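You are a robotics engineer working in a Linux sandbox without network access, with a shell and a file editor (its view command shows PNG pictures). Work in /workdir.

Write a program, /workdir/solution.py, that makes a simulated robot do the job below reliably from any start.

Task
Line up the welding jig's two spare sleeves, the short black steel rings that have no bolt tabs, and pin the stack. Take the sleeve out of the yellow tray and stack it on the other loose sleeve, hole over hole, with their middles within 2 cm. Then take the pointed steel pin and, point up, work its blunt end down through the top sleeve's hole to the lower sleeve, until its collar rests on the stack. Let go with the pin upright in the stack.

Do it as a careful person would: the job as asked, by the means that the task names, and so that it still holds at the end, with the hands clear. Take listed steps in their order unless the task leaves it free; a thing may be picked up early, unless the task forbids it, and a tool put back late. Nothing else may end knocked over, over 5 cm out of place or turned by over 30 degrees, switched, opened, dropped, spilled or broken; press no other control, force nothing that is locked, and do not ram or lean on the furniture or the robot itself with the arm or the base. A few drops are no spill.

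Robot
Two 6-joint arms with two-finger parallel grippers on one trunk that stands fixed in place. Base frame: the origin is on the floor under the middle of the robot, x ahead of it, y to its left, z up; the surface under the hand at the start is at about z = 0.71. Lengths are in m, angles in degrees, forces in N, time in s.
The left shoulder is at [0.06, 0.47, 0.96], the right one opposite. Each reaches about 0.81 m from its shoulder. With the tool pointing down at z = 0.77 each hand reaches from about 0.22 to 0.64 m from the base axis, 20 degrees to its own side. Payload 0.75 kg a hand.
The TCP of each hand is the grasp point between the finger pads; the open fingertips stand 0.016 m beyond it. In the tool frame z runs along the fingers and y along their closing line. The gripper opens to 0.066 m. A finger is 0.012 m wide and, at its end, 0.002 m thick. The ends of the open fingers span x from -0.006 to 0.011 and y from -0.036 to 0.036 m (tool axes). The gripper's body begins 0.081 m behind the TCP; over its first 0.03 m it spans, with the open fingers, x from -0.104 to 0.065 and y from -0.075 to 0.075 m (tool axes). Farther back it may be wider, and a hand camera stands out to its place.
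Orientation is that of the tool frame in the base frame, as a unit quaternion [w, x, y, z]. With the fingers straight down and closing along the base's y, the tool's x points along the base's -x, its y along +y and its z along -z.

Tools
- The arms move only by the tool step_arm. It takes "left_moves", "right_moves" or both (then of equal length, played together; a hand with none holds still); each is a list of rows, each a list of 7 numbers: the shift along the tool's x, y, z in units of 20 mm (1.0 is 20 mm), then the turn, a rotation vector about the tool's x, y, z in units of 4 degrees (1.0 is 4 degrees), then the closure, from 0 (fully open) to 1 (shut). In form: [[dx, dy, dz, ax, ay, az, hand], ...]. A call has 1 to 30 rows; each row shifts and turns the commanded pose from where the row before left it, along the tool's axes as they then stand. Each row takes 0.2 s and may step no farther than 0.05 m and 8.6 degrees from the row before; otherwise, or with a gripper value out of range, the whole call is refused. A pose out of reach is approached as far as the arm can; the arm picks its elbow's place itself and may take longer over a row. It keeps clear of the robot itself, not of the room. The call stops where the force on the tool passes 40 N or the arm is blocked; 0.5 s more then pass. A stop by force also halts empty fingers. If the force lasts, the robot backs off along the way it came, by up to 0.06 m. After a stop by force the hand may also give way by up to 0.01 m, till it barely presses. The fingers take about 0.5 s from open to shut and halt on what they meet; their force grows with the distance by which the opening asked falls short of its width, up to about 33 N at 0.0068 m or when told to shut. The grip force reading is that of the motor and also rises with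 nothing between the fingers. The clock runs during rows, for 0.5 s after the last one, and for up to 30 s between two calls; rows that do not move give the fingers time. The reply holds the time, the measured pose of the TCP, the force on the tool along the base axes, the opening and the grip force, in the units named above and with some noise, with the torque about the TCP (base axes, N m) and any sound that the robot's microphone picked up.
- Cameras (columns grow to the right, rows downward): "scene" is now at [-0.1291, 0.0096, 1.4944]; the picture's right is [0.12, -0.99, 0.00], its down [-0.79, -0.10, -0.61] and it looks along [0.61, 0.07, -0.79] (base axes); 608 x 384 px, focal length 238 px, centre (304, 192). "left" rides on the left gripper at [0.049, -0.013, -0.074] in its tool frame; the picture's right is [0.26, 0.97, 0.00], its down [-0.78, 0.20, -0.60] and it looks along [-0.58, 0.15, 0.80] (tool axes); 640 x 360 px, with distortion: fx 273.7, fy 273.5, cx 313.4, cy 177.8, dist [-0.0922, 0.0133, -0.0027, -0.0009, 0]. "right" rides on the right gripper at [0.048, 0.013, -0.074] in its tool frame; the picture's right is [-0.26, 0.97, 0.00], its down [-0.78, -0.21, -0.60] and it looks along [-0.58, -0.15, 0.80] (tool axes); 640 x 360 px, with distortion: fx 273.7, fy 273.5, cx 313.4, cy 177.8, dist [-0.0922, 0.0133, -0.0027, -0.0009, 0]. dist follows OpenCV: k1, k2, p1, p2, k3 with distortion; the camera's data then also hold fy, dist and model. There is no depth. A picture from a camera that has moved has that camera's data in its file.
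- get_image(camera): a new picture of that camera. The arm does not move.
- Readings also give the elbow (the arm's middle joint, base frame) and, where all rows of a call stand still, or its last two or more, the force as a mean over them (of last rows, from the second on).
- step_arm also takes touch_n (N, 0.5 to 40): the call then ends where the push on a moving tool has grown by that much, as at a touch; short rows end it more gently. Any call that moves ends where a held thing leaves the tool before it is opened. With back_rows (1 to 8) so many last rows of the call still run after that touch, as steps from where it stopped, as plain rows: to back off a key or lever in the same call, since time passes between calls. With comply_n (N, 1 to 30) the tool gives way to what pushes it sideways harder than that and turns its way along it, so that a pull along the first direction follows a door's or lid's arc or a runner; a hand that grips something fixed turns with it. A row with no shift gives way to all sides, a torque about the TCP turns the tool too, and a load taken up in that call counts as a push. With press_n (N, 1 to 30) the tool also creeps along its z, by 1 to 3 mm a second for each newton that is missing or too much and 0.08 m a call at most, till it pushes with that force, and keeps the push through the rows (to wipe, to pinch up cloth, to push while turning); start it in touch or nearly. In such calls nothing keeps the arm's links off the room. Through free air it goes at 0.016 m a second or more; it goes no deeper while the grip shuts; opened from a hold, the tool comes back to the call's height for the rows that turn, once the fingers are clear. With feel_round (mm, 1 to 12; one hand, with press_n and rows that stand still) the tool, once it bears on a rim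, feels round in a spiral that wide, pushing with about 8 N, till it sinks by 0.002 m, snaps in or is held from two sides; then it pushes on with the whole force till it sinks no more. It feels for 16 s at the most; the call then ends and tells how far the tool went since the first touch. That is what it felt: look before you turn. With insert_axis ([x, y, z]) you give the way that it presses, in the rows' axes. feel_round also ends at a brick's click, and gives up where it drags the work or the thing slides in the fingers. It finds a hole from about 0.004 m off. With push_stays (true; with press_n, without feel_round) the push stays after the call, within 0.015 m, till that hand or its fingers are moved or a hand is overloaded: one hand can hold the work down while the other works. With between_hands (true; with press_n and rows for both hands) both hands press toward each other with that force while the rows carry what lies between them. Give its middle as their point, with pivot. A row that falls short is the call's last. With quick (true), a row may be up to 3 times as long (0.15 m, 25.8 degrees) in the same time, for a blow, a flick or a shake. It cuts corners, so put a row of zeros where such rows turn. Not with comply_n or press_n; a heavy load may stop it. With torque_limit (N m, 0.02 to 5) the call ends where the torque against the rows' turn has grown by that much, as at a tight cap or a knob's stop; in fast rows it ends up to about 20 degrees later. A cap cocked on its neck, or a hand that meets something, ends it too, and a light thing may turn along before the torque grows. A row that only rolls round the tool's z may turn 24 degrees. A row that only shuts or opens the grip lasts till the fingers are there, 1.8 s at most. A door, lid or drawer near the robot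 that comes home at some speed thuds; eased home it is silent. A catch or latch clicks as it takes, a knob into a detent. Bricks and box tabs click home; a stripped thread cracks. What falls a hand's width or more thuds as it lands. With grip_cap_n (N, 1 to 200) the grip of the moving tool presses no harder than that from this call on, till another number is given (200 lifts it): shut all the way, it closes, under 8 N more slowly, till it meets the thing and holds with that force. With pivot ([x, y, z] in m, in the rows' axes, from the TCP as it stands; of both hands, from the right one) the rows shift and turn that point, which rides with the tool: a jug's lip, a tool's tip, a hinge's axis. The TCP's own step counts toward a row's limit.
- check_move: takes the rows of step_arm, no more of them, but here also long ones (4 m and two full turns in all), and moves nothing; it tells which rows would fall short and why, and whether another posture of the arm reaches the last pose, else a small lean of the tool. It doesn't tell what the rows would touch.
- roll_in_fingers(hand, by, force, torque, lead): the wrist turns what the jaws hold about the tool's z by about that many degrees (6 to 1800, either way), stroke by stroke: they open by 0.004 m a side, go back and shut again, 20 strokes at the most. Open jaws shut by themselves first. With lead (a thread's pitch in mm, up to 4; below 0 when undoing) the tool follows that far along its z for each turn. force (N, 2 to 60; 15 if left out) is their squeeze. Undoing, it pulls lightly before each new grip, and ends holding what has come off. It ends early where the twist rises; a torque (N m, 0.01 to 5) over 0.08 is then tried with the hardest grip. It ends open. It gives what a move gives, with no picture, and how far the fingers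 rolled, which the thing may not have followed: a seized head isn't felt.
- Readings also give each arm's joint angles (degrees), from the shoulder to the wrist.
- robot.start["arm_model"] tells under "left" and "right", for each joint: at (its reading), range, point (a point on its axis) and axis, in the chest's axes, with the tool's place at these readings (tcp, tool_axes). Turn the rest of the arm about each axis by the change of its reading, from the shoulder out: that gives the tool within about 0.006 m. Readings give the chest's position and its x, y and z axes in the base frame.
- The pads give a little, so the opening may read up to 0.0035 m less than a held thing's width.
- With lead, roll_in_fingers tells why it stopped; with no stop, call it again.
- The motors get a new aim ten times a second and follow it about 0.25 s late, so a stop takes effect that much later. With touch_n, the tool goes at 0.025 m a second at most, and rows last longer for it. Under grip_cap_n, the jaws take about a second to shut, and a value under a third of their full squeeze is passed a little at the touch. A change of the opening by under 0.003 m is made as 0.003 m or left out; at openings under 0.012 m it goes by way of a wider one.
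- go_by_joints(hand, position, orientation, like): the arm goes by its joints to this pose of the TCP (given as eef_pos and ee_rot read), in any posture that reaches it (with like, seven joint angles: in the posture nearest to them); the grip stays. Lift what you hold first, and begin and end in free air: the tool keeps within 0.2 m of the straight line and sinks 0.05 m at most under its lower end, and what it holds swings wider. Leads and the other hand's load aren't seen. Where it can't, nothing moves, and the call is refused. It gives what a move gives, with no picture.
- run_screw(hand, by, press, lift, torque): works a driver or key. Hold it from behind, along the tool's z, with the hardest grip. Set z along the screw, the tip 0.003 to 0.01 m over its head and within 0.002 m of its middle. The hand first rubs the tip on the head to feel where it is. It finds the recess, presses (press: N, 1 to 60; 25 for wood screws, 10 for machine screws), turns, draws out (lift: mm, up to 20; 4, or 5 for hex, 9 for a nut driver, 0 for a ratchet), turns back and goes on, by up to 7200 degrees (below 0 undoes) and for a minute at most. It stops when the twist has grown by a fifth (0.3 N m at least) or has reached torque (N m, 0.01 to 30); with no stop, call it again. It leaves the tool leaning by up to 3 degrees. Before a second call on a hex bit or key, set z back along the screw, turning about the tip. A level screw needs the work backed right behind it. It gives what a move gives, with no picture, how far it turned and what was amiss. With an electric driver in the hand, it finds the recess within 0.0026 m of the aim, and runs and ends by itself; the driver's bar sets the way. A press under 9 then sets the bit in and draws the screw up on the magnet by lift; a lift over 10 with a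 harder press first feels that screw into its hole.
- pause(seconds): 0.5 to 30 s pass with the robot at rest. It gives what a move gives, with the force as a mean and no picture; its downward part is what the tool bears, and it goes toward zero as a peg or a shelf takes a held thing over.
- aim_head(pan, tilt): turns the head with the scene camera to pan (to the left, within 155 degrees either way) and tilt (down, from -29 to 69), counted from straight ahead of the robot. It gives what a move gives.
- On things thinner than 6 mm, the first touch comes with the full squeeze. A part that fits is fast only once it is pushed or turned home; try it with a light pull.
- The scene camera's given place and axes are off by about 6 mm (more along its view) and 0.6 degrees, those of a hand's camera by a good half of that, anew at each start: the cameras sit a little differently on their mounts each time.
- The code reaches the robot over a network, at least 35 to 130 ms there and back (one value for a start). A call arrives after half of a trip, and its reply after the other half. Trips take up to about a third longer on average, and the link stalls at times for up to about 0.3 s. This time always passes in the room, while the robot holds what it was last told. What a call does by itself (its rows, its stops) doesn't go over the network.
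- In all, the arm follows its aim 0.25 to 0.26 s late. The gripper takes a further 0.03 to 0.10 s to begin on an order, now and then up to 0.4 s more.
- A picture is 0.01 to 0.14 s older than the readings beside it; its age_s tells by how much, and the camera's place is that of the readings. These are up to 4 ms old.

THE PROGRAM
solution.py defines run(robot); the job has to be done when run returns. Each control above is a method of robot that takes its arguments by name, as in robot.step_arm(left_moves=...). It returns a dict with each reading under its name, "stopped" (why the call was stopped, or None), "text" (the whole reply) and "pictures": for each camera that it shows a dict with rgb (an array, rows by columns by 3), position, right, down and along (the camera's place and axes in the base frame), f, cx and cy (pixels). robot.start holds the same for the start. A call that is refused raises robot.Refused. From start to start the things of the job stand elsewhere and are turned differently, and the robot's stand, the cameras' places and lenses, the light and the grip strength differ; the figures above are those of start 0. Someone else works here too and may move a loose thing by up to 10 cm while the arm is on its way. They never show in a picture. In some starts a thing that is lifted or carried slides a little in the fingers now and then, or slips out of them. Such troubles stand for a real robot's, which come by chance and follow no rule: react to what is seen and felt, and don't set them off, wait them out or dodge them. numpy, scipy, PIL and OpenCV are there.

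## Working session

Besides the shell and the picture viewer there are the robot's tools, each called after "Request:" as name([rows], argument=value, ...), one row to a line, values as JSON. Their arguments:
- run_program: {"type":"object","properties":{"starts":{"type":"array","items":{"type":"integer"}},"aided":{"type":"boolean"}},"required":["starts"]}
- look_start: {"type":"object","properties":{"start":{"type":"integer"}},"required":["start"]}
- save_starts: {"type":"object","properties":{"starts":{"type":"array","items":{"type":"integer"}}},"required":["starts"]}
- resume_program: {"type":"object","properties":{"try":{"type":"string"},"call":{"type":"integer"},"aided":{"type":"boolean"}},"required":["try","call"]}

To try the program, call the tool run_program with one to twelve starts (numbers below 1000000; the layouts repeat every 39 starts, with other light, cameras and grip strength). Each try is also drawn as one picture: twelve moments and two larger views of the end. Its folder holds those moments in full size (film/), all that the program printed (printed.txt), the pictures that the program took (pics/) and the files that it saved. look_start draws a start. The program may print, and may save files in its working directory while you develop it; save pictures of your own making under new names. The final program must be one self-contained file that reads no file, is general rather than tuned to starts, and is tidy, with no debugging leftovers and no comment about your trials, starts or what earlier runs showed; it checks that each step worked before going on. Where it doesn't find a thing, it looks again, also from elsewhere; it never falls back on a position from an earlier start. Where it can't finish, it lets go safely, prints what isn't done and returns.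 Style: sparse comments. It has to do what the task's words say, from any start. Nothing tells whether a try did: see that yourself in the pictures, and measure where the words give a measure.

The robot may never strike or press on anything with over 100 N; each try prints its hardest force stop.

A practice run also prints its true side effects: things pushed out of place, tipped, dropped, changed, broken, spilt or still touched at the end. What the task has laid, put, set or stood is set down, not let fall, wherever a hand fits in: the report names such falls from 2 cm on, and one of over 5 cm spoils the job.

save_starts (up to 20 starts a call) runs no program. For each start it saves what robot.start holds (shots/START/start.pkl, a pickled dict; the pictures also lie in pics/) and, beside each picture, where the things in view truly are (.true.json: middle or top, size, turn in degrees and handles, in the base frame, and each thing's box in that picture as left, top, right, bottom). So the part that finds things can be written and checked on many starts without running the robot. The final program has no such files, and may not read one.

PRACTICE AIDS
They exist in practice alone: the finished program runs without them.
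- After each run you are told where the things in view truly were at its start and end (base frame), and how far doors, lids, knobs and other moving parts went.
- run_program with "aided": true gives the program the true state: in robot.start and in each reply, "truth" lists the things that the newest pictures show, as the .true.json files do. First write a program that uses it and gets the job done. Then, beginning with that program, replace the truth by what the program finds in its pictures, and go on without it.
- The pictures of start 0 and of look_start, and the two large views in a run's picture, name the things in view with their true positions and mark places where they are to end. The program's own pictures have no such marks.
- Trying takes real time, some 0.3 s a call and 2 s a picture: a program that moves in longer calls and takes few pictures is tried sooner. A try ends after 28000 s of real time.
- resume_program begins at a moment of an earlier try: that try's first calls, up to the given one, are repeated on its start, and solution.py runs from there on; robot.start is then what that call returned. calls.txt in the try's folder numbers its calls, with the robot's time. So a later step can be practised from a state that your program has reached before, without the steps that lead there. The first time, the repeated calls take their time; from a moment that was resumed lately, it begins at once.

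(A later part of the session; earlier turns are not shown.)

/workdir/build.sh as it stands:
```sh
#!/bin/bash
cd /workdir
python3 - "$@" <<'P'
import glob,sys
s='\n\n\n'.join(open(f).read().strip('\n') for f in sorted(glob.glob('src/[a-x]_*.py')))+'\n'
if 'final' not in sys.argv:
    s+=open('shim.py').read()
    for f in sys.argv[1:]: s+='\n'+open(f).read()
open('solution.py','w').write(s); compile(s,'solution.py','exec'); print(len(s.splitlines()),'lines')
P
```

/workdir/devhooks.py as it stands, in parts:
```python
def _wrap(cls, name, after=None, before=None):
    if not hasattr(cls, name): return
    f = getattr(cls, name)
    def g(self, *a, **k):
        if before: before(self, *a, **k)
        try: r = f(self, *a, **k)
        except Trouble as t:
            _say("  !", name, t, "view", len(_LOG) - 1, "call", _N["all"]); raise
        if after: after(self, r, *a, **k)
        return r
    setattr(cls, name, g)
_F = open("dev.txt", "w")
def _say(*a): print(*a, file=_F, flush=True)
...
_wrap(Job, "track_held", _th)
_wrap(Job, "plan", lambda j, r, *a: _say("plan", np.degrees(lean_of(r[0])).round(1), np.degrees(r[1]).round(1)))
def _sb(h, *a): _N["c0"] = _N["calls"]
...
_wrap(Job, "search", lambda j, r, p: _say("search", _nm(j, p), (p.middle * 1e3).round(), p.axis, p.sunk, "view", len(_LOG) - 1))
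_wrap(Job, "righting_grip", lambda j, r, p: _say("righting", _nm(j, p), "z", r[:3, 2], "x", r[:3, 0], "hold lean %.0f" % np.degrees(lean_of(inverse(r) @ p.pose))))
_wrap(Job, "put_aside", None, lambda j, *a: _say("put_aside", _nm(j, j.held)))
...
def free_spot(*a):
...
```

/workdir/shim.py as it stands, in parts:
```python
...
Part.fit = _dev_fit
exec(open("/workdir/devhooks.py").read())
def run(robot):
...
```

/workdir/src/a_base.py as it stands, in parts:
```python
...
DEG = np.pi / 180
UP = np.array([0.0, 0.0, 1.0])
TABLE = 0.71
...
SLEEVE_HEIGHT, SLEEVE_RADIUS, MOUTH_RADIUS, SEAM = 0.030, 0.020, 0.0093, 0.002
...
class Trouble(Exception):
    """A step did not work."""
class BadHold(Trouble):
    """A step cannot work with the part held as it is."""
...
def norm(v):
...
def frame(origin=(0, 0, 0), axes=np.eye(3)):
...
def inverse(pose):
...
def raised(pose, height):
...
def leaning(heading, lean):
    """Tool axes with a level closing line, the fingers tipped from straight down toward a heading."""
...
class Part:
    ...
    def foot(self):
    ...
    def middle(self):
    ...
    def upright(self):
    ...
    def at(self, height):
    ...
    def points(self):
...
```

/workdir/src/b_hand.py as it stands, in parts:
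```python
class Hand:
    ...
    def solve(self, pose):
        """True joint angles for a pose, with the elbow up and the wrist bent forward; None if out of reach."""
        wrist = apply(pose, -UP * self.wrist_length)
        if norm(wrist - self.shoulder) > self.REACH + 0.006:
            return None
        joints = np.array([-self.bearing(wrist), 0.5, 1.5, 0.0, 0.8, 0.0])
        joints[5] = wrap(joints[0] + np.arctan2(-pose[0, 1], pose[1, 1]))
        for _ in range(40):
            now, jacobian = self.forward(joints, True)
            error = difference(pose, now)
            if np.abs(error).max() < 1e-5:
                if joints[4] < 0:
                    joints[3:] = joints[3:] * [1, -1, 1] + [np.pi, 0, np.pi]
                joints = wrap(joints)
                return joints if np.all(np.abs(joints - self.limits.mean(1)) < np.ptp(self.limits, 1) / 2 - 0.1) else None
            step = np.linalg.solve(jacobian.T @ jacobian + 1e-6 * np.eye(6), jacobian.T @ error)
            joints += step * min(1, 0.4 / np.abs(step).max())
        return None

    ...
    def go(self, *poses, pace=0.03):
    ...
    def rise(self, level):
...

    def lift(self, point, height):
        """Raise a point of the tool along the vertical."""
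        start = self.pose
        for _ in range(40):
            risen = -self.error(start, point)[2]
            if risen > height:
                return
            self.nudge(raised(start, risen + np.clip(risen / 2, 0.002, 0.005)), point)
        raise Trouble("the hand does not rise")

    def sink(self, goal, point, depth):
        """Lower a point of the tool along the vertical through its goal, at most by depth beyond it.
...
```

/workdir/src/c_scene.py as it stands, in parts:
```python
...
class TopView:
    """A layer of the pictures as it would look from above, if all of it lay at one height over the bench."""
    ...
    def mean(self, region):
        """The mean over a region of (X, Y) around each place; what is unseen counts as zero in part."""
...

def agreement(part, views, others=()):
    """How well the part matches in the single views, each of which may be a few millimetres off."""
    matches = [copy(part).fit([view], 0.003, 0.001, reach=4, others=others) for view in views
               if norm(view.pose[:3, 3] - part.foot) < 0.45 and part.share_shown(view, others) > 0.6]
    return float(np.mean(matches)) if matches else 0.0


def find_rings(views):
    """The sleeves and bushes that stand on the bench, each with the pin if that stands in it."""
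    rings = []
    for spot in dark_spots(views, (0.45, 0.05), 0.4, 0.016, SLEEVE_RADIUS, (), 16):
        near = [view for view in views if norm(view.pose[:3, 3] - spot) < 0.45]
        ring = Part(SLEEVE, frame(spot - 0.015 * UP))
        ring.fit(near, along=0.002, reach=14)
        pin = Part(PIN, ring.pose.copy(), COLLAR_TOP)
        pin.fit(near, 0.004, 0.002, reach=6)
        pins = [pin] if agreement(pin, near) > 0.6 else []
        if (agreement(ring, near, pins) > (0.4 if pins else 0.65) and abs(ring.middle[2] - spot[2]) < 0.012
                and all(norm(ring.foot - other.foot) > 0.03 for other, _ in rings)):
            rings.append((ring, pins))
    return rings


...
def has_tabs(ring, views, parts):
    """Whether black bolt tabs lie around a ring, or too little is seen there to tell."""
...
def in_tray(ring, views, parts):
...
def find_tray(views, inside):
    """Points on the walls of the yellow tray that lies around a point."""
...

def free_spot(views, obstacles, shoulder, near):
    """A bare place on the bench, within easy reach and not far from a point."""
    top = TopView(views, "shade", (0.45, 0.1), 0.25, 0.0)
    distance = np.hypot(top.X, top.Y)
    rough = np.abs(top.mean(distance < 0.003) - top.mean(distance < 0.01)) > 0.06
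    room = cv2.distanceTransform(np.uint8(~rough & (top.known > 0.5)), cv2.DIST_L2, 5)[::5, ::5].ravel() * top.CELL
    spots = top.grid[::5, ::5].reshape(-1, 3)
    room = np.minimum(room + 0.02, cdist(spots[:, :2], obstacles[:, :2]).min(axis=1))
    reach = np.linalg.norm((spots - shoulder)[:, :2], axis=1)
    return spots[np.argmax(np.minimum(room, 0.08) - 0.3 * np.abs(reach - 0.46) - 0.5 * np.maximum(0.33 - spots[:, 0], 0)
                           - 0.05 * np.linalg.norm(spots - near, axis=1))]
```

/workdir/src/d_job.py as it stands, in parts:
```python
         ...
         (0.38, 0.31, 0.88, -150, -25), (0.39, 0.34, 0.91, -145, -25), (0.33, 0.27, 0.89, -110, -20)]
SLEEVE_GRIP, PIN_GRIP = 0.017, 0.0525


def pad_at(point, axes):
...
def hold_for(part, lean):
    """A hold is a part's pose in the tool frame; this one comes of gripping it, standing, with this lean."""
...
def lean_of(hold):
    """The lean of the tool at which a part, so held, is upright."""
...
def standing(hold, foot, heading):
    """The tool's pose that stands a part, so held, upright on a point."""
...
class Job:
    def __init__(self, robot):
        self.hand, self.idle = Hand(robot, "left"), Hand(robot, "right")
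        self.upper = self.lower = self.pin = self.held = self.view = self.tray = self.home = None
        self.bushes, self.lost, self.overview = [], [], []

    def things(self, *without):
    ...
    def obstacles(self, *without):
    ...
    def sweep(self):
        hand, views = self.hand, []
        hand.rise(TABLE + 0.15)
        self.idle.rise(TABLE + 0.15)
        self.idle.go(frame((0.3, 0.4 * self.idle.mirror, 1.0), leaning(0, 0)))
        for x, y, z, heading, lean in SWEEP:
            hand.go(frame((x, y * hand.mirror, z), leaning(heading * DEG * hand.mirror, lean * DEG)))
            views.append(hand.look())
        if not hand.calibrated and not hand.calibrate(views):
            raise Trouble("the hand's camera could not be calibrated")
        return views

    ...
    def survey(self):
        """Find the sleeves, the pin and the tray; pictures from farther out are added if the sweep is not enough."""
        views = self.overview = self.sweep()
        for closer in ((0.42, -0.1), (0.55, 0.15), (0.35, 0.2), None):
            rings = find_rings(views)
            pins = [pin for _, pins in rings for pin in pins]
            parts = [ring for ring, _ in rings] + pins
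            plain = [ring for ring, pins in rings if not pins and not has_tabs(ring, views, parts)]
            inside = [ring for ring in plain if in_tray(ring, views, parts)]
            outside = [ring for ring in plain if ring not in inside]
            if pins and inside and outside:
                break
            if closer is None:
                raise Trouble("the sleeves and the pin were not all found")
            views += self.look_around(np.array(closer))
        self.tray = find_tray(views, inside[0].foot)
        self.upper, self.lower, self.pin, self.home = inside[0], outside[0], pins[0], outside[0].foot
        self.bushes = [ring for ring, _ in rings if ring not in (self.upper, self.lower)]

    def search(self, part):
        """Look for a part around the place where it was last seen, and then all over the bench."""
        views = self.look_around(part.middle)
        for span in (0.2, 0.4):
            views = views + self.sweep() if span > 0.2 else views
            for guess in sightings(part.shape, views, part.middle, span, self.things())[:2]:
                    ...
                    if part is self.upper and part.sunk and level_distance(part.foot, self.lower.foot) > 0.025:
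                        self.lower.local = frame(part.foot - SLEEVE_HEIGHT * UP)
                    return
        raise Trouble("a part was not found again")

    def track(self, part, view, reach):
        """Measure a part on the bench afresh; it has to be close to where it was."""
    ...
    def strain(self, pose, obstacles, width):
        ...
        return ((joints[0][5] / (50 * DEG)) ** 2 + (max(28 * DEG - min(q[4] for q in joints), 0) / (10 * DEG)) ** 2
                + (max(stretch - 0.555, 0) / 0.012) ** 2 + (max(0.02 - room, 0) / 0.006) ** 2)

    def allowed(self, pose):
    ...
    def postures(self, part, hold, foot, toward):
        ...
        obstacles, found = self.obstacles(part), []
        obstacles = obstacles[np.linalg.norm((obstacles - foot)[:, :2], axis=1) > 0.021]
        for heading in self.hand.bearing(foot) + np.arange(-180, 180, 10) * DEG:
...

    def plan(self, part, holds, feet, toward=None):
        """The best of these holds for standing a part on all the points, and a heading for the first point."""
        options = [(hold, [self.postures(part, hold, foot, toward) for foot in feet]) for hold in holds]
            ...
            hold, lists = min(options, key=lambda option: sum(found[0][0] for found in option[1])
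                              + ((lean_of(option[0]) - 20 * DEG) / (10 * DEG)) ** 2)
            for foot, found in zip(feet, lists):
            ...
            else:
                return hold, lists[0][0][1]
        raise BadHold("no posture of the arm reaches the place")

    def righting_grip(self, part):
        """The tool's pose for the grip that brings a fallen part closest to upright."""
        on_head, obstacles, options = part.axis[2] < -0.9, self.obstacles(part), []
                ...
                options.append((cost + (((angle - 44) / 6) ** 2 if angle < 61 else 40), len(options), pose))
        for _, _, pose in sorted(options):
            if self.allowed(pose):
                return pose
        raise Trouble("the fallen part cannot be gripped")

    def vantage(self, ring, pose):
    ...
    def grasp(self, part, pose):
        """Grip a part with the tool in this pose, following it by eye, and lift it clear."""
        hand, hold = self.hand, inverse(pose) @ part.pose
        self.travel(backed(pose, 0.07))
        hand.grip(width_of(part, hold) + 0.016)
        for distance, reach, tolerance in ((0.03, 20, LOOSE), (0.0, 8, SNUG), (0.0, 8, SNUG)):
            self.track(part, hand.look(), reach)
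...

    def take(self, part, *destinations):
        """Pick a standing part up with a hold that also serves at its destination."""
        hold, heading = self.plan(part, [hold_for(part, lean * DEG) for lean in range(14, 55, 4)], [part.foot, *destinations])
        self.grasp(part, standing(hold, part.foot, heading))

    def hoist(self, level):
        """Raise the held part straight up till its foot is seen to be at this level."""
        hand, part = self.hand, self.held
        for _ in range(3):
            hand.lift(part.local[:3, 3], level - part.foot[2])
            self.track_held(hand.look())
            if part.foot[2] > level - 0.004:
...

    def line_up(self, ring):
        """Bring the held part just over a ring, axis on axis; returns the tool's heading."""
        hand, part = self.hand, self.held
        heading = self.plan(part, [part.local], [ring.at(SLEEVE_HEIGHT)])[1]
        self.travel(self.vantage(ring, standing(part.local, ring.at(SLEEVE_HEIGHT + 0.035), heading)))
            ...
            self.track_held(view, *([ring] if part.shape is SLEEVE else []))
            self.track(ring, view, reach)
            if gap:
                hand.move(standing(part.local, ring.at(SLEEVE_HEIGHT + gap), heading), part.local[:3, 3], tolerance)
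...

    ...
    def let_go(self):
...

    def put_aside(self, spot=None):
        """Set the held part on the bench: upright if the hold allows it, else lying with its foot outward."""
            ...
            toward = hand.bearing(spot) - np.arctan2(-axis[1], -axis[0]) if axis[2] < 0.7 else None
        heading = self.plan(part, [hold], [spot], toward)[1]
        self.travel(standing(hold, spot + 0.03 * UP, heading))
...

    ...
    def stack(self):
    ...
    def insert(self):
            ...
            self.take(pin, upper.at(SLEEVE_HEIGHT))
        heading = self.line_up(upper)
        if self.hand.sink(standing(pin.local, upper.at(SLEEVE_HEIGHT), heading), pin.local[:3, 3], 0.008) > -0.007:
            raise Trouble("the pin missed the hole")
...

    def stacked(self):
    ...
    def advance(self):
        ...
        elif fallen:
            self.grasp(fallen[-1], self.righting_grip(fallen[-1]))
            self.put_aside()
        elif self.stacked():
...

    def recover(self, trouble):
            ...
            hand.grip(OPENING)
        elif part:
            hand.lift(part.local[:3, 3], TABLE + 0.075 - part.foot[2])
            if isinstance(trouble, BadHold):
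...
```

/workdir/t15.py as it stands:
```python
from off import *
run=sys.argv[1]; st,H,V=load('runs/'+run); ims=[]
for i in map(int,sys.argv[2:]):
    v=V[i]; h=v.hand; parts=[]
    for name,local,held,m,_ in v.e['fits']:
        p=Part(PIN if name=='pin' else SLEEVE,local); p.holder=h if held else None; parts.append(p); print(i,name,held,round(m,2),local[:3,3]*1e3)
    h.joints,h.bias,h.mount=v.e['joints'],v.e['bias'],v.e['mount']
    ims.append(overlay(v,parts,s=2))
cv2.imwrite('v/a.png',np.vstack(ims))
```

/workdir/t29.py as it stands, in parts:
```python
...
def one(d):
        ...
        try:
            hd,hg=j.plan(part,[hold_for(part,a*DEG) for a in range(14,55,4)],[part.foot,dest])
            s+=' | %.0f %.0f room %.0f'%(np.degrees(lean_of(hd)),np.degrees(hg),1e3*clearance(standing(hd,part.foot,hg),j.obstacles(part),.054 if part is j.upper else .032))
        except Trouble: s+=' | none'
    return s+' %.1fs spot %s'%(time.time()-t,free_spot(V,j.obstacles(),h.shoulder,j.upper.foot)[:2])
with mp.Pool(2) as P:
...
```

View /workdir/start0/pics/000_scene.png

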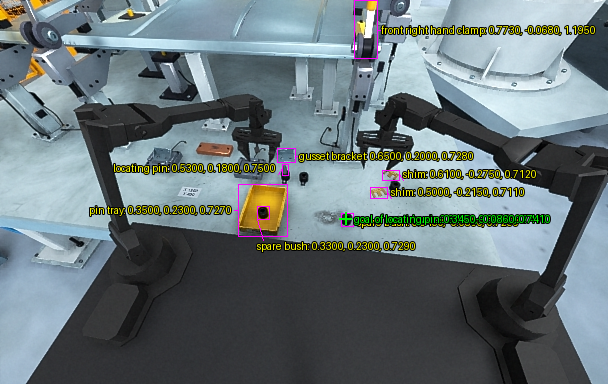

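```bash
cd /workdir && time python3 t29.py 021 023 024; cat runs/023_start0/dev.txt runs/023_start0/printed.txt
```

```text
021_start0 2.5s [[524, 184], [322, 232], [340, -84], [523, 104], [524, 184], [526, -274]] | 18 -92 room 19 | 22 -32 room 10 3.5s spot [0.39 0.07]
021_start10 3.0s [[432, 137], [230, 186], [338, -82], [433, 57], [433, 137]] | 18 1 room 14 | 22 -42 room 9 3.2s spot [0.33 0.03]
021_start19 2.7s [[431, 132], [230, 181], [346, -158], [431, 52], [431, 131]] | 38 -179 room 2 | 38 -2 room 9 2.3s spot [0.33 0.03]
021_start2 2.6s [[430, 125], [231, 177], [311, -148], [430, 46], [431, 126]] | 30 -120 room 7 | 34 -13 room 11 2.4s spot [0.33 0.02]
021_start30 2.6s [[581, 30], [382, 80], [366, -136], [581, 31], [580, -49]] | 34 -0 room 6 | 38 -40 room 10 1.8s spot [0.46 0.24]
021_start36 1.7s [[579, 214], [380, 269], [498, -51], [577, 134], [578, 214], [563, -241]] | 34 -92 room 4 | 38 4 room 9 2.4s spot [0.35 0.11]
021_start4 2.1s [[482, 126], [282, 177], [295, -6], [481, 46], [482, 126]] | 14 -93 room 17 | 18 -39 room 9 3.4s spot [0.38 0.03]
021_start5 2.8s [[455, -259], [271, 224], [409, -65], [468, 91], [453, -259], [470, 171]] | 22 -119 room 13 | none 2.1s spot [0.33 0.07]
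runs/021_start6
021_start7 2.1s [[533, 178], [333, 228], [483, -23], [533, 98], [533, 178], [528, -275]] | 26 -92 room 11 | 30 -12 room 10 2.7s spot [0.33 0.08]
021_start8 2.8s [[470, 130], [270, 179], [286, -58], [470, 50], [470, 130]] | 14 -94 room 18 | 18 -40 room 10 3.2s spot [0.33 0.03]
021_start9 1.7s [[579, 217], [380, 272], [426, -20], [577, 137], [579, 217], [565, -238]] | 14 -2 room 15 | 22 -26 room 11 3.0s spot [0.35 0.11]
023_start0 2.2s [[523, 185], [322, 232], [341, -83], [523, 104], [523, 184], [525, -272]] | 18 -102 room 19 | 22 -32 room 10 3.0s spot [0.39 0.08]
023_start11 2.5s [[425, 123], [225, 176], [337, -17], [424, 44], [425, 123]] | 14 -1 room 11 | 18 -43 room 9 3.0s spot [0.44 0.2 ]
023_start12 2.3s [[423, 125], [224, 176], [324, -29], [422, 45], [424, 124]] | 14 -1 room 10 | 18 -44 room 10 3.0s spot [0.45 0.2 ]
023_start14 2.4s [[491, 191], [289, 236], [375, -51], [492, 110], [489, 190], [494, -256]] | 14 -96 room 23 | 22 7 room 8 3.3s spot [0.33 0.09]
023_start15 2.9s [[481, 183], [281, 231], [308, -28], [481, 103], [480, 183]] | 14 -97 room 20 | 18 -14 room 7 3.5s spot [0.35 0.08]
023_start16 2.4s [[534, 190], [334, 236], [442, -67], [535, 110], [534, 190]] | 26 -91 room 12 | 30 -11 room 10 2.8s spot [0.32 0.08]
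023_start17 2.5s [[482, 179], [283, 229], [276, 44], [482, 99], [482, 179], [481, -278]] | 14 -97 room 21 | 18 -35 room 10 4.4s spot [0.37 0.07]
023_start19 2.6s [[431, 132], [231, 181], [346, -158], [431, 52], [431, 132]] | 38 -179 room 2 | 38 -2 room 8 2.5s spot [0.33 0.03]
023_start24 2.8s [[527, 188], [326, 235], [423, -81], [527, 107], [526, 187], [528, -268]] | 26 -91 room 13 | 30 -11 room 10 3.0s spot [0.33 0.08]
023_start28 2.3s [[483, 130], [283, 180], [341, -165], [482, 51], [483, 130]] | 38 -123 room 2 | 38 -69 room 9 2.7s spot [0.33 0.03]
023_start38 2.4s [[480, 32], [281, 82], [332, -30], [479, 33], [480, -46]] | 14 -90 room 16 | 18 -46 room 9 3.2s spot [0.5  0.33]
023_start6 2.6s [[542, 90], [341, 138], [474, -97], [541, 90], [543, 10]] | 42 0 room 2 | 42 -8 room 9 2.4s spot [0.45 0.3 ]
024_start1 2.3s [[535, 181], [335, 230], [502, 10], [534, 101], [535, 181], [533, -275]] | 22 -101 room 15 | 26 -31 room 10 3.2s spot [0.33 0.08]
024_start13 2.4s [[423, 75], [224, 127], [219, -85], [422, -5], [423, 75]] | 14 -4 room 8 | 18 -47 room 9 3.0s spot [0.55 0.34]
024_start16 2.8s [[533, 190], [333, 236], [441, -66], [534, 110], [533, 190]] | 26 -91 room 11 | 30 -11 room 10 2.9s spot [0.33 0.08]
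024_start20 2.7s [[526, 126], [326, 177], [406, 64], [525, 46], [526, 126], [518, -322]] | 14 -98 room 20 | 18 -36 room 10 3.5s spot [0.44 0.33]
024_start23 1.8s [[628, 189], [425, 236], [419, -53], [628, 108], [627, 188]] | 22 -93 room 15 | 26 -26 room 9 2.6s spot [0.4  0.06]
024_start25 2.2s [[528, 121], [328, 174], [416, -15], [526, 41], [528, 121], [516, -329]] | 14 -98 room 20 | 18 -37 room 10 3.1s spot [0.44 0.33]
024_start3 2.5s [[484, 126], [284, 177], [382, 32], [483, 46], [484, 126], [478, -327]] | 14 -93 room 18 | 22 -39 room 10 3.6s spot [0.4  0.33]
024_start31 2.6s [[489, 80], [288, 130], [385, -5], [489, 0], [489, 79]] | 14 -96 room 19 | 18 -42 room 9 3.1s spot [0.4  0.29]
024_start33 2.1s [[584, 232], [384, 281], [356, -7], [584, 152], [584, 232], [582, -223]] | 14 -0 room 13 | 22 -24 room 10 3.4s spot [0.36 0.12]
024_start6 2.5s [[541, 91], [341, 137], [474, -97], [541, 90], [543, 11]] | 42 0 room 1 | 42 -8 room 9 2.3s spot [0.45 0.3 ]
== advance, call 1
cal True [-0.   -0.05  0.06 -1.31  2.97  0.4 ]
survey [('pin', [523.0, 185.0, 710.0], 0.92), ('upper', [322.0, 232.0, 713.0], 0.96), ('lower', [341.0, -83.0, 711.0], 1.0), ('?', [524.0, 104.0, 710.0], 0.89), ('?', [523.0, 184.0, 710.0], 0.84), ('?', [525.0, -272.0, 713.0], 0.84)]
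== advance, call 25
plan 22.0 7.8
  v12 upper [320.1 231.4 714.7] m 0.96 
  v13 upper [319.8 231.8 714.3] m 0.93 
    move 2 [ 0.27 -0.13  0.26  0.04 -0.2  -0.02]
  v14 upper [320.1 231.8 713.9] m 0.87 
    move 0 [ 0.57 -0.17 -0.07  0.04 -0.2  -0.02]
    grip 0 0.0411
    lift 8
  v15 held [ 9.5  0.1 21.9] ax [21.8  0.5] m [0.87] gap 0.0411 z 729.7
plan 21.8 -63.1
  ! travel the left arm did not get there: stopped in row 8 (left hand): the held thing left the tool; the commanded pose is now the measured one view 15 call 51
  ! advance the left arm did not get there: stopped in row 8 (left hand): the held thing left the tool; the commanded pose is now the measured one view 15 call 51
== recover, call 51
    grip 0.066 0.0659
== advance, call 53
search [('pin', [523.0, 185.0, 710.0]), ('upper', [349.0, 254.0, 713.0]), ('lower', [341.0, -83.0, 711.0])]
== advance, call 61
plan 22.0 13.3
  v18 upper [347.5 253.  715.9] m 0.87 
  v19 upper [347.3 253.5 714.9] m 0.77 
    move 2 [-0.36 -0.37  0.37 -0.07 -0.26 -0.09]
  v20 upper [347.6 253.8 714.3] m 0.74 
    move 0 [-0.03 -0.03 -0.32 -0.07 -0.26 -0.09]
    grip 0 0.0422
    lift 9
  v21 held [ 9.4  0.2 21.9] ax [21.5  0.1] m [0.79, 0.79, 0.25, 0.24, 0.17, 0.79] gap 0.0422 z 731.8
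plan 21.5 -63.1
  v22 held [ 9.9  0.2 21.6] ax [22.4  0.2] m [0.79, 0.79, 0.79, 0.17, 0.18, 0.79] gap 0.0422 z 764.9
  v22 lower [339.  -83.6 712. ] m 1.00 rel [-37.73 -12.    22.87]
  v23 held [ 9.7  0.2 22. ] ax [22.9  0.2] m [0.74, 0.74, 0.74, 0.31, 0.3, 0.75] gap 0.0418 z 760.2
  v23 lower [340.1 -83.2 711.7] m 0.97 rel [-3.38 -2.79 18.48]
    move 7 [ 0.51 -0.01  0.43  0.25 -0.07  0.2 ]
  v24 held [ 9.7  0.2 22. ] ax [22.9  0.2] m [0.7, 0.7, 0.32, 0.32, 0.34, 0.7] gap 0.0418 z 747.2
  v24 lower [340.  -83.  711.6] m 1.00 rel [-0.41 -0.12  5.64]
    sink 10 [-0.03  1.53 -0.28  0.04  0.01  0.11] lag 0.71 0.65
  v25 held [ 9.8  0.2 22. ] ax [23.4  0.4] m [0.7, 0.7, 0.32, 0.32, 0.32, 0.7] gap 0.0418 z 741.9
    grip 0.066 0.0659
  v26 upper [340.3 -84.4 742.5] m 0.76 
  v26 lower [340.  -83.3 711.6] m 1.00 
== advance, call 114
plan 22.0 -41.6
  v27 pin [523.9 183.6 708.9] m 0.97 
  v28 pin [523.6 183.8 708.8] m 0.99 
    move 5 [-0.06  0.8   0.64  0.08 -0.14  0.12]
  v29 pin [523.  183.8 709.3] m 0.99 
    move 0 [-0.69  0.77  1.16  0.08 -0.14  0.12]
    grip 0 0.0244
    grip 0.066 0.0659
  ! advance the grip missed view 29 call 133
== recover, call 133
== advance, call 133
plan 22.0 -41.7
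  v30 pin [523.8 184.2 708.8] m 0.97 
  v31 pin [523.1 184.2 708.9] m 0.99 
    move 1 [-0.78 -0.24  1.08  0.11 -0.07  0.18]
  v32 pin [522.8 184.3 709.2] m 0.99 
    move 3 [-0.29 -0.06  0.67 -0.13  0.14 -0.01]
    grip 0 0.017
  ! lift the left arm did not get there: stopped in row 2 (left hand): the held thing left the tool; the commanded pose is now the measured one view 32 call 160
  ! advance the left arm did not get there: stopped in row 2 (left hand): the held thing left the tool; the commanded pose is now the measured one view 32 call 160
== recover, call 160
    grip 0.066 0.0659
== advance, call 162
  ! search a part was not found again view 37 call 182
  ! advance a part was not found again view 37 call 182
== recover, call 182
== advance, call 182
  ! search a part was not found again view 42 call 202
  ! advance a part was not found again view 42 call 202
the left arm did not get there: stopped in row 8 (left hand): the held thing left the tool; the commanded pose is now the measured one
the grip missed
the left arm did not get there: stopped in row 2 (left hand): the held thing left the tool; the commanded pose is now the measured one
a part was not found again
a part was not found again
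real	1m33.948s
user	3m4.449s
sys	0m1.340s
```

```bash
cd /workdir && grep -h "grip 0 " runs/02[0-4]*/dev.txt | sort | uniq -c | sort -k4 | head -60; python3 t15.py 023_start0 29 32
```

```text
      1     grip 0 0.0166
     11     grip 0 0.0168
      9     grip 0 0.0169
      9     grip 0 0.017
      3     grip 0 0.0171
      1     grip 0 0.0172
      1     grip 0 0.0244
      3     grip 0 0.0395
      5     grip 0 0.0396
      8     grip 0 0.0398
      1     grip 0 0.0399
      1     grip 0 0.0402
      3     grip 0 0.0403
      1     grip 0 0.041
      1     grip 0 0.0411
      1     grip 0 0.0412
      2     grip 0 0.0413
      2     grip 0 0.0414
      1     grip 0 0.0418
      1     grip 0 0.042
      2     grip 0 0.0422
      1     grip 0 0.0425
      1     grip 0 0.0426
29 pin False 0.99 [522.96 183.82 709.33]
32 pin False 0.99 [522.8  184.27 709.22]
```

View /workdir/v/a.png

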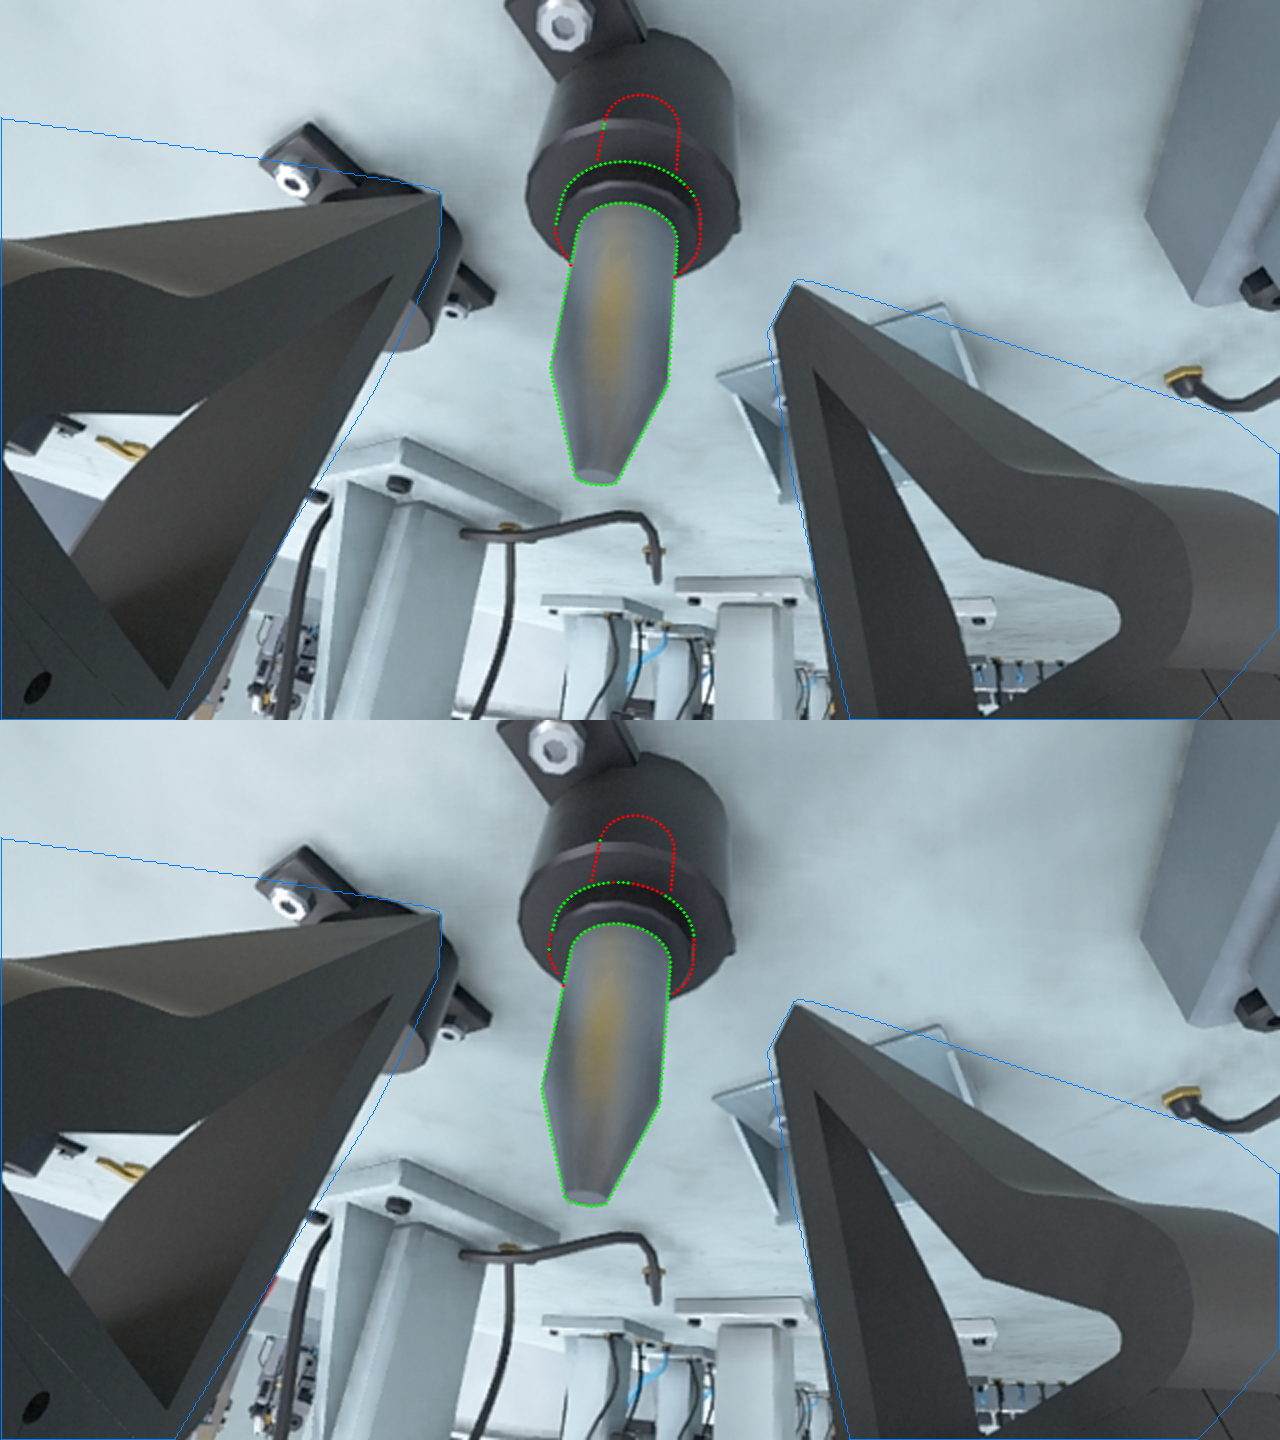

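```bash
cd /workdir && cp -r src src_bak2 && python3 - <<'P'
import re
def sub(f,a,b,n=1):
    s=open(f).read(); assert s.count(a)>=1,(f,a); open(f,'w').write(s.replace(a,b) if n==0 else s.replace(a,b,n))
c='src/c_scene.py'; d='src/d_job.py'; b='src/b_hand.py'
sub(c,'''    """The sleeves and bushes that stand on the bench, each with the pin if that stands in it."""
    rings = []
''','''    """The sleeves and bushes that stand on the bench, and the pin that stands in one of them, if any."""
    rings, pins = [], []
''')
sub(c,'''        pins = [pin] if agreement(pin, near) > 0.6 else []
        if (agreement(ring, near, pins) > (0.4 if pins else 0.65) and abs(ring.middle[2] - spot[2]) < 0.012
                and all(norm(ring.foot - other.foot) > 0.03 for other, _ in rings)):
            rings.append((ring, pins))
    return rings
''','''        pin.match = agreement(pin, near, doubt=1)
        inside = [pin] if pin.match > 0.55 else []
        if (agreement(ring, near, inside) > (0.4 if inside else 0.65) and abs(ring.middle[2] - spot[2]) < 0.012
                and all(norm(ring.foot - other.foot) > 0.03 for other in rings)):
            rings.append(ring)
            pins += inside
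    return rings, max(pins, key=lambda pin: pin.match, default=None)
''')
sub(c,'''def agreement(part, views, others=()):
    """How well the part matches in the single views, each of which may be a few millimetres off."""''','''def agreement(part, views, others=(), doubt=1e-6):
    """How well the part matches in the single views, each a few millimetres off; doubt counts as so many misses."""''')
sub(c,'''    return float(np.mean(matches)) if matches else 0.0
''','''    return sum(matches) / (len(matches) + doubt)
''')
sub(c,'''def free_spot(views, obstacles, shoulder, near):
    """A bare place on the bench, within easy reach and not far from a point."""
    top = TopView(views, "shade", (0.45, 0.1), 0.25, 0.0)''','''def free_spot(views, obstacles, hand, other):
    """A bare place on the bench that one hand reaches with ease, and the other at all."""
    top = TopView(views, "shade", (0.45, 0.0), 0.25, 0.0)''')
sub(c,'''    reach = np.linalg.norm((spots - shoulder)[:, :2], axis=1)
    return spots[np.argmax(np.minimum(room, 0.08) - 0.3 * np.abs(reach - 0.46) - 0.5 * np.maximum(0.33 - spots[:, 0], 0)
                           - 0.05 * np.linalg.norm(spots - near, axis=1))]''','''    near, far = cdist([hand.shoulder[:2], other.shoulder[:2]], spots[:, :2])
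    return spots[np.argmax(np.minimum(room, 0.08) - 0.2 * np.abs(near - 0.48) - 0.3 * np.maximum(far - 0.66, 0)
                           - 0.5 * np.maximum(0.33 - spots[:, 0], 0))]''')
sub(b,'''    def lift(self, point, height):''','''    def park(self):
        self.rise(TABLE + 0.17)
        self.go(frame((0.3, 0.4 * self.mirror, 1.0), leaning(0, 0)))

    def lift(self, point, height):''')
sub(d,'''self.view = self.tray = self.home = None''','''self.view = self.tray = None''')
sub(d,'''        self.idle.rise(TABLE + 0.15)
        self.idle.go(frame((0.3, 0.4 * self.idle.mirror, 1.0), leaning(0, 0)))
''','''        self.idle.park()
''')
sub(d,'''            rings = find_rings(views)
            pins = [pin for _, pins in rings for pin in pins]
            parts = [ring for ring, _ in rings] + pins
            plain = [ring for ring, pins in rings if not pins and not has_tabs(ring, views, parts)]
            inside = [ring for ring in plain if in_tray(ring, views, parts)]
            outside = [ring for ring in plain if ring not in inside]
            if pins and inside and outside:
                break
''','''            rings, pin = find_rings(views)
            if pin:
                parts = [pin, *rings]
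                plain = [ring for ring in rings if norm(ring.foot - pin.foot) > 0.02 and not has_tabs(ring, views, parts)]
                inside = [ring for ring in plain if in_tray(ring, views, parts)]
                outside = [ring for ring in plain if ring not in inside]
                if inside and outside:
                    break
''')
sub(d,'''        self.upper, self.lower, self.pin, self.home = inside[0], outside[0], pins[0], outside[0].foot
        self.bushes = [ring for ring, _ in rings if ring not in (self.upper, self.lower)]''','''        self.upper, self.lower, self.pin = inside[0], outside[0], pin
        self.bushes = [ring for ring in rings if ring not in (self.upper, self.lower)]''')
sub(d,'''                        self.lower.local = frame(part.foot - SLEEVE_HEIGHT * UP)
                    return''','''                        self.lower.local = frame(part.foot - SLEEVE_HEIGHT * UP)
                    elif in_tray(part, close, self.things(part)):
                        self.tray = find_tray(close, part.foot)
                    return''')
sub(d,'''(max(0.02 - room, 0) / 0.006) ** 2)''','''(max(0.014 - room, 0) / 0.005) ** 2)''')
sub(d,'''axis=1) > 0.021]''','''axis=1) > 0.024]''')
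sub(d,'''    def plan(self, part, holds, feet, toward=None):
        """The best of these holds for standing a part on all the points, and a heading for the first point."""''','''    def plan(self, part, holds, feet, toward=None):
        """The best of these holds for standing a part on all the points, with a heading for the first; or None."""''')
sub(d,'''- 20 * DEG) / (10 * DEG)) ** 2)''','''- 23 * DEG) / (10 * DEG)) ** 2)''')
sub(d,'''        raise BadHold("no posture of the arm reaches the place")
''','''        return None

    def heading_for(self, hold, foot, toward=None):
        found = self.plan(self.held, [hold], [foot], toward)
        if not found:
            raise BadHold("no posture of the arm reaches the place")
        return found[1]

    def standing_grip(self, part, destination):
        """The tool's pose for a grip on a standing part that also serves at its destination, or None."""
        found = self.plan(part, [hold_for(part, lean * DEG) for lean in range(14, 55, 4)], [part.foot, destination])
        return found and standing(found[0], part.foot, found[1])
''')
sub(d,'''brings a fallen part closest to upright."""''','''brings a fallen part closest to upright, or None."""''')
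sub(d,'''        for _, _, pose in sorted(options):
            if self.allowed(pose):
                return pose
        raise Trouble("the fallen part cannot be gripped")
''','''        return next((pose for _, _, pose in sorted(options) if self.allowed(pose)), None)

    def spare_place(self):
        return free_spot(self.overview, self.obstacles(), self.hand, self.idle)
''')
sub(d,'''        hand, hold = self.hand, inverse(pose) @ part.pose
        self.travel''','''        hand, hold = self.hand, inverse(pose) @ part.pose
        if not hand.calibrated:
            self.sweep()
        self.travel''')
sub(d,'''    def take(self, part, *destinations):
        """Pick a standing part up with a hold that also serves at its destination."""
        hold, heading = self.plan(part, [hold_for(part, lean * DEG) for lean in range(14, 55, 4)], [part.foot, *destinations])
        self.grasp(part, standing(hold, part.foot, heading))
''','''    def take(self, part, destination=None):
        """Pick a part up with a hand that reaches its destination, or else with one that can pass it on."""
        for goal in (destination, destination, None, None):
            if part.upright:
                pose = self.standing_grip(part, self.spare_place() if goal is None else goal)
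            else:
                pose = self.righting_grip(part)
            if pose is not None:
                return self.grasp(part, pose)
            self.hand.park()
            self.hand, self.idle = self.idle, self.hand
        raise Trouble("neither hand can grip the part")
''')
sub(d,'''    def line_up(self, ring):
        """Bring the held part just over a ring, axis on axis; returns the tool's heading."""
        hand, part = self.hand, self.held
        heading = self.plan(part, [part.local], [ring.at(SLEEVE_HEIGHT)])[1]''','''    def line_up(self, ring, *below):
        """Bring the held part just over a ring, axis on axis; returns the tool's heading."""
        hand, part = self.hand, self.held
        heading = self.heading_for(part.local, ring.at(SLEEVE_HEIGHT))''')
sub(d,'''            self.track(ring, view, reach)
            if gap:''','''            for seen in (ring, *below):
                self.track(seen, view, reach)
            if gap:''')
sub(d,'''    def put_aside(self, spot=None):''','''    def put_aside(self):''')
sub(d,'''        hand, part = self.hand, self.held
        if spot is None:
            spot = free_spot(self.overview, self.obstacles(), hand.shoulder, part.foot)
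''','''        hand, part, spot = self.hand, self.held, self.spare_place()
''')
sub(d,'''self.plan(part, [hold], [spot], toward)[1]''','''self.heading_for(hold, spot, toward)''')
sub(d,'''self.line_up(upper)
''','''self.line_up(upper, lower)
''')
sub(d,'''            self.grasp(fallen[-1], self.righting_grip(fallen[-1]))
''','''            self.take(fallen[-1])
''')
s=open(d).read()
s=s[:s.index('        elif part:\n            hand.lift')]+'''        elif part and isinstance(trouble, BadHold):
            hand.lift(part.local[:3, 3], TABLE + 0.085 - part.foot[2])
            self.put_aside()
        elif part:
            self.hoist(TABLE + 0.075)

    def set_down_here(self):
        hand, part = self.hand, self.held
        hand.sink(raised(hand.pose, TABLE - part.points()[:, 2].min()), part.local[:3, 3], 0.02)
        self.let_go()

    def attempt(self, step, *arguments):
        """Run a step, and keep what went wrong in it as the trouble at hand."""
        self.trouble = None
        try:
            return step(*arguments)
        except (Trouble, self.hand.robot.Refused, ValueError) as trouble:
            print(f"{step.__name__}: {trouble}")
            self.trouble = trouble


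def run(robot):
    job = Job(robot)
    for _ in range(ROUNDS):
        if job.trouble:
            job.attempt(job.recover, job.trouble)
        elif job.attempt(job.advance):
            print("Done: the sleeves are stacked and pinned.")
            break
    else:
        for step in (job.put_aside, job.set_down_here):
            if job.held:
                job.attempt(step)
        print("Not done:", "the pin is not in the stack." if job.stacked() else "the sleeves are neither stacked nor pinned.")
    job.attempt(job.hand.rise, TABLE + 0.17)
'''
s=s.replace('self.view = self.tray = None','self.view = self.tray = self.trouble = None').replace('SLEEVE_GRIP, PIN_GRIP = 0.017, 0.0525\n','SLEEVE_GRIP, PIN_GRIP = 0.017, 0.0525\nROUNDS = 36\n')
open(d,'w').write(s)
h='devhooks.py'
sub(h,'''_say("plan", np.degrees(lean_of(r[0])).round(1), np.degrees(r[1]).round(1)))''','''_say("plan", j.hand.side, r and (np.degrees(lean_of(r[0])).round(1).item(), np.degrees(r[1]).round(1).item())))''')
sub(h,'''lambda j, r, p: _say("righting", _nm''','''lambda j, r, p: _say("righting none") if r is None else _say("righting", _nm''')
sub(h,'''    setattr(cls, name, g)''','''    g.__name__ = name
    setattr(cls, name, g)''')
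sub('t29.py',"""            hd,hg=j.plan(part,[hold_for(part,a*DEG) for a in range(14,55,4)],[part.foot,dest])""","""            hd,hg=j.plan(part,[hold_for(part,a*DEG) for a in range(14,55,4)],[part.foot,dest]); s+=' %.2f'%j.pin.match*(part is j.upper)""")
sub('t29.py',"except Trouble: s+=' | none'","except TypeError: s+=' | none'")
sub('t29.py',"free_spot(V,j.obstacles(),h.shoulder,j.upper.foot)[:2]","j.spare_place()[:2]")
P
time python3 t29.py 021 023 024
```

```text
021_start0 2.7s [[524, 184], [322, 232], [340, -84], [523, 104], [524, 184], [526, -274]] 0.77 | 18 -92 room 19 | 22 -32 room 10 3.6s spot [0.39 0.07]
021_start10 3.2s [[432, 137], [230, 186], [338, -82], [433, 57], [433, 137]] 0.70 | 18 1 room 14 | 22 -42 room 9 3.2s spot [0.33 0.03]
021_start19 2.9s [[431, 132], [230, 181], [346, -158], [431, 52], [431, 131]] 0.67 | 38 -179 room 2 | 38 -2 room 9 2.4s spot [0.33 0.02]
021_start2 2.8s [[430, 125], [231, 177], [311, -148], [430, 46], [431, 126]] 0.69 | 30 -120 room 7 | 34 -13 room 11 2.6s spot [0.33 0.02]
021_start30 2.9s [[581, 30], [382, 80], [366, -136], [581, 31], [580, -49]] 0.80 | 34 -0 room 6 | 38 -40 room 10 2.0s spot [ 0.33 -0.06]
021_start36 1.9s [[579, 214], [380, 269], [498, -51], [577, 134], [578, 214], [563, -241]] 0.78 | 34 -92 room 4 | 38 4 room 9 2.7s spot [0.34 0.08]
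021_start4 2.3s [[482, 126], [282, 177], [295, -6], [481, 46], [482, 126]] 0.74 | 14 -83 room 13 | 22 -39 room 10 3.8s spot [0.38 0.03]
021_start5 3.1s [[470, 171], [271, 224], [409, -65], [468, 91], [470, 171]] 0.68 | 22 -109 room 12 | 26 -16 room 10 3.2s spot [0.33 0.07]
runs/021_start6
021_start7 2.3s [[533, 178], [333, 228], [483, -23], [533, 98], [533, 178], [528, -275]] 0.79 | 26 -92 room 11 | 30 -12 room 10 2.9s spot [0.34 0.08]
021_start8 3.0s [[470, 130], [270, 179], [286, -58], [470, 50], [470, 130]] 0.74 | 14 -84 room 14 | 22 -40 room 10 3.5s spot [0.35 0.02]
021_start9 1.8s [[579, 217], [380, 272], [426, -20], [577, 137], [579, 217], [565, -238]] 0.79 | 14 -2 room 15 | 22 -26 room 11 3.2s spot [0.34 0.08]
023_start0 2.4s [[523, 185], [322, 232], [341, -83], [523, 104], [523, 184], [525, -272]] 0.77 | 18 -92 room 17 | 22 -32 room 10 3.3s spot [0.39 0.08]
023_start11 2.8s [[425, 123], [225, 176], [337, -17], [424, 44], [425, 123]] 0.69 | 14 -1 room 11 | 18 -43 room 9 3.3s spot [ 0.33 -0.12]
023_start12 2.5s [[423, 125], [224, 176], [324, -29], [422, 45], [424, 124]] 0.72 | 14 -1 room 10 | 18 -44 room 10 3.3s spot [0.33 0.05]
023_start14 2.6s [[491, 191], [289, 236], [375, -51], [492, 110], [489, 190]] 0.77 | 18 -106 room 20 | 22 -33 room 8 3.7s spot [0.37 0.08]
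023_start15 3.4s [[481, 183], [281, 231], [308, -28], [481, 103], [480, 183]] 0.72 | 14 -97 room 20 | 18 -34 room 8 3.9s spot [0.35 0.08]
023_start16 2.7s [[534, 190], [334, 236], [442, -67], [535, 110], [534, 190]] 0.80 | 26 -101 room 11 | 30 -11 room 10 2.9s spot [0.33 0.08]
023_start17 2.6s [[482, 179], [283, 229], [276, 44], [482, 99], [482, 179], [481, -278]] 0.73 | 14 -97 room 21 | 22 -35 room 10 4.7s spot [0.37 0.07]
023_start19 2.8s [[431, 132], [231, 181], [346, -158], [431, 52], [431, 132]] 0.72 | 38 -179 room 2 | 38 -2 room 8 2.6s spot [0.33 0.02]
023_start24 2.8s [[527, 188], [326, 235], [423, -81], [527, 107], [526, 187], [528, -268]] 0.80 | 30 -91 room 9 | 30 -11 room 10 3.1s spot [0.34 0.08]
023_start28 2.4s [[483, 130], [283, 180], [341, -165], [482, 51], [483, 130]] 0.74 | 38 -123 room 2 | 42 1 room 9 2.8s spot [0.34 0.02]
023_start38 2.4s [[480, 32], [281, 82], [332, -30], [479, 33], [480, -46]] 0.83 | 14 -50 room 13 | 22 -46 room 9 3.3s spot [ 0.4  -0.11]
023_start6 2.7s [[542, 90], [341, 138], [474, -97], [541, 90], [543, 10]] 0.85 | 42 0 room 2 | 42 -8 room 9 2.5s spot [ 0.33 -0.02]
024_start1 2.4s [[535, 181], [335, 230], [502, 10], [534, 101], [535, 181], [533, -275]] 0.81 | 22 -91 room 15 | 26 -31 room 10 3.2s spot [0.34 0.08]
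024_start13 2.4s [[423, 75], [224, 127], [219, -85], [422, -5], [423, 75]] 0.81 | 14 -4 room 8 | 22 -47 room 9 3.0s spot [ 0.33 -0.05]
024_start16 2.8s [[533, 190], [333, 236], [441, -66], [534, 110], [533, 190]] 0.81 | 26 -91 room 11 | 30 -11 room 10 2.8s spot [0.33 0.08]
024_start20 2.8s [[526, 126], [326, 177], [406, 64], [525, 46], [526, 126], [518, -322]] 0.82 | 14 -48 room 13 | 22 -36 room 10 3.6s spot [0.32 0.02]
024_start23 1.8s [[628, 189], [425, 236], [419, -53], [628, 108], [627, 188]] 0.78 | 22 -3 room 12 | 26 -26 room 9 2.7s spot [0.4  0.06]
024_start25 2.2s [[528, 121], [328, 174], [416, -15], [526, 41], [528, 121], [516, -329]] 0.76 | 14 -48 room 13 | 22 -37 room 10 3.2s spot [0.32 0.01]
024_start3 2.6s [[484, 126], [284, 177], [382, 32], [483, 46], [484, 126], [478, -327]] 0.69 | 14 -83 room 14 | 22 -39 room 10 3.8s spot [0.3  0.04]
024_start31 2.7s [[489, 80], [288, 130], [385, -5], [489, 0], [489, 79]] 0.80 | 14 -56 room 11 | 22 -42 room 9 3.4s spot [ 0.29 -0.03]
024_start33 2.3s [[584, 232], [384, 281], [356, -7], [584, 152], [584, 232], [582, -223]] 0.81 | 14 -0 room 13 | 22 -24 room 10 3.6s spot [0.36 0.1 ]
024_start6 2.7s [[541, 91], [341, 137], [474, -97], [541, 90], [543, 11]] 0.85 | 42 0 room 1 | 42 -8 room 9 2.5s spot [ 0.33 -0.02]
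real	1m40.695s
user	3m16.810s
sys	0m1.641s
```

```bash
cd /workdir && ./build.sh
```

```text
1306 lines
```

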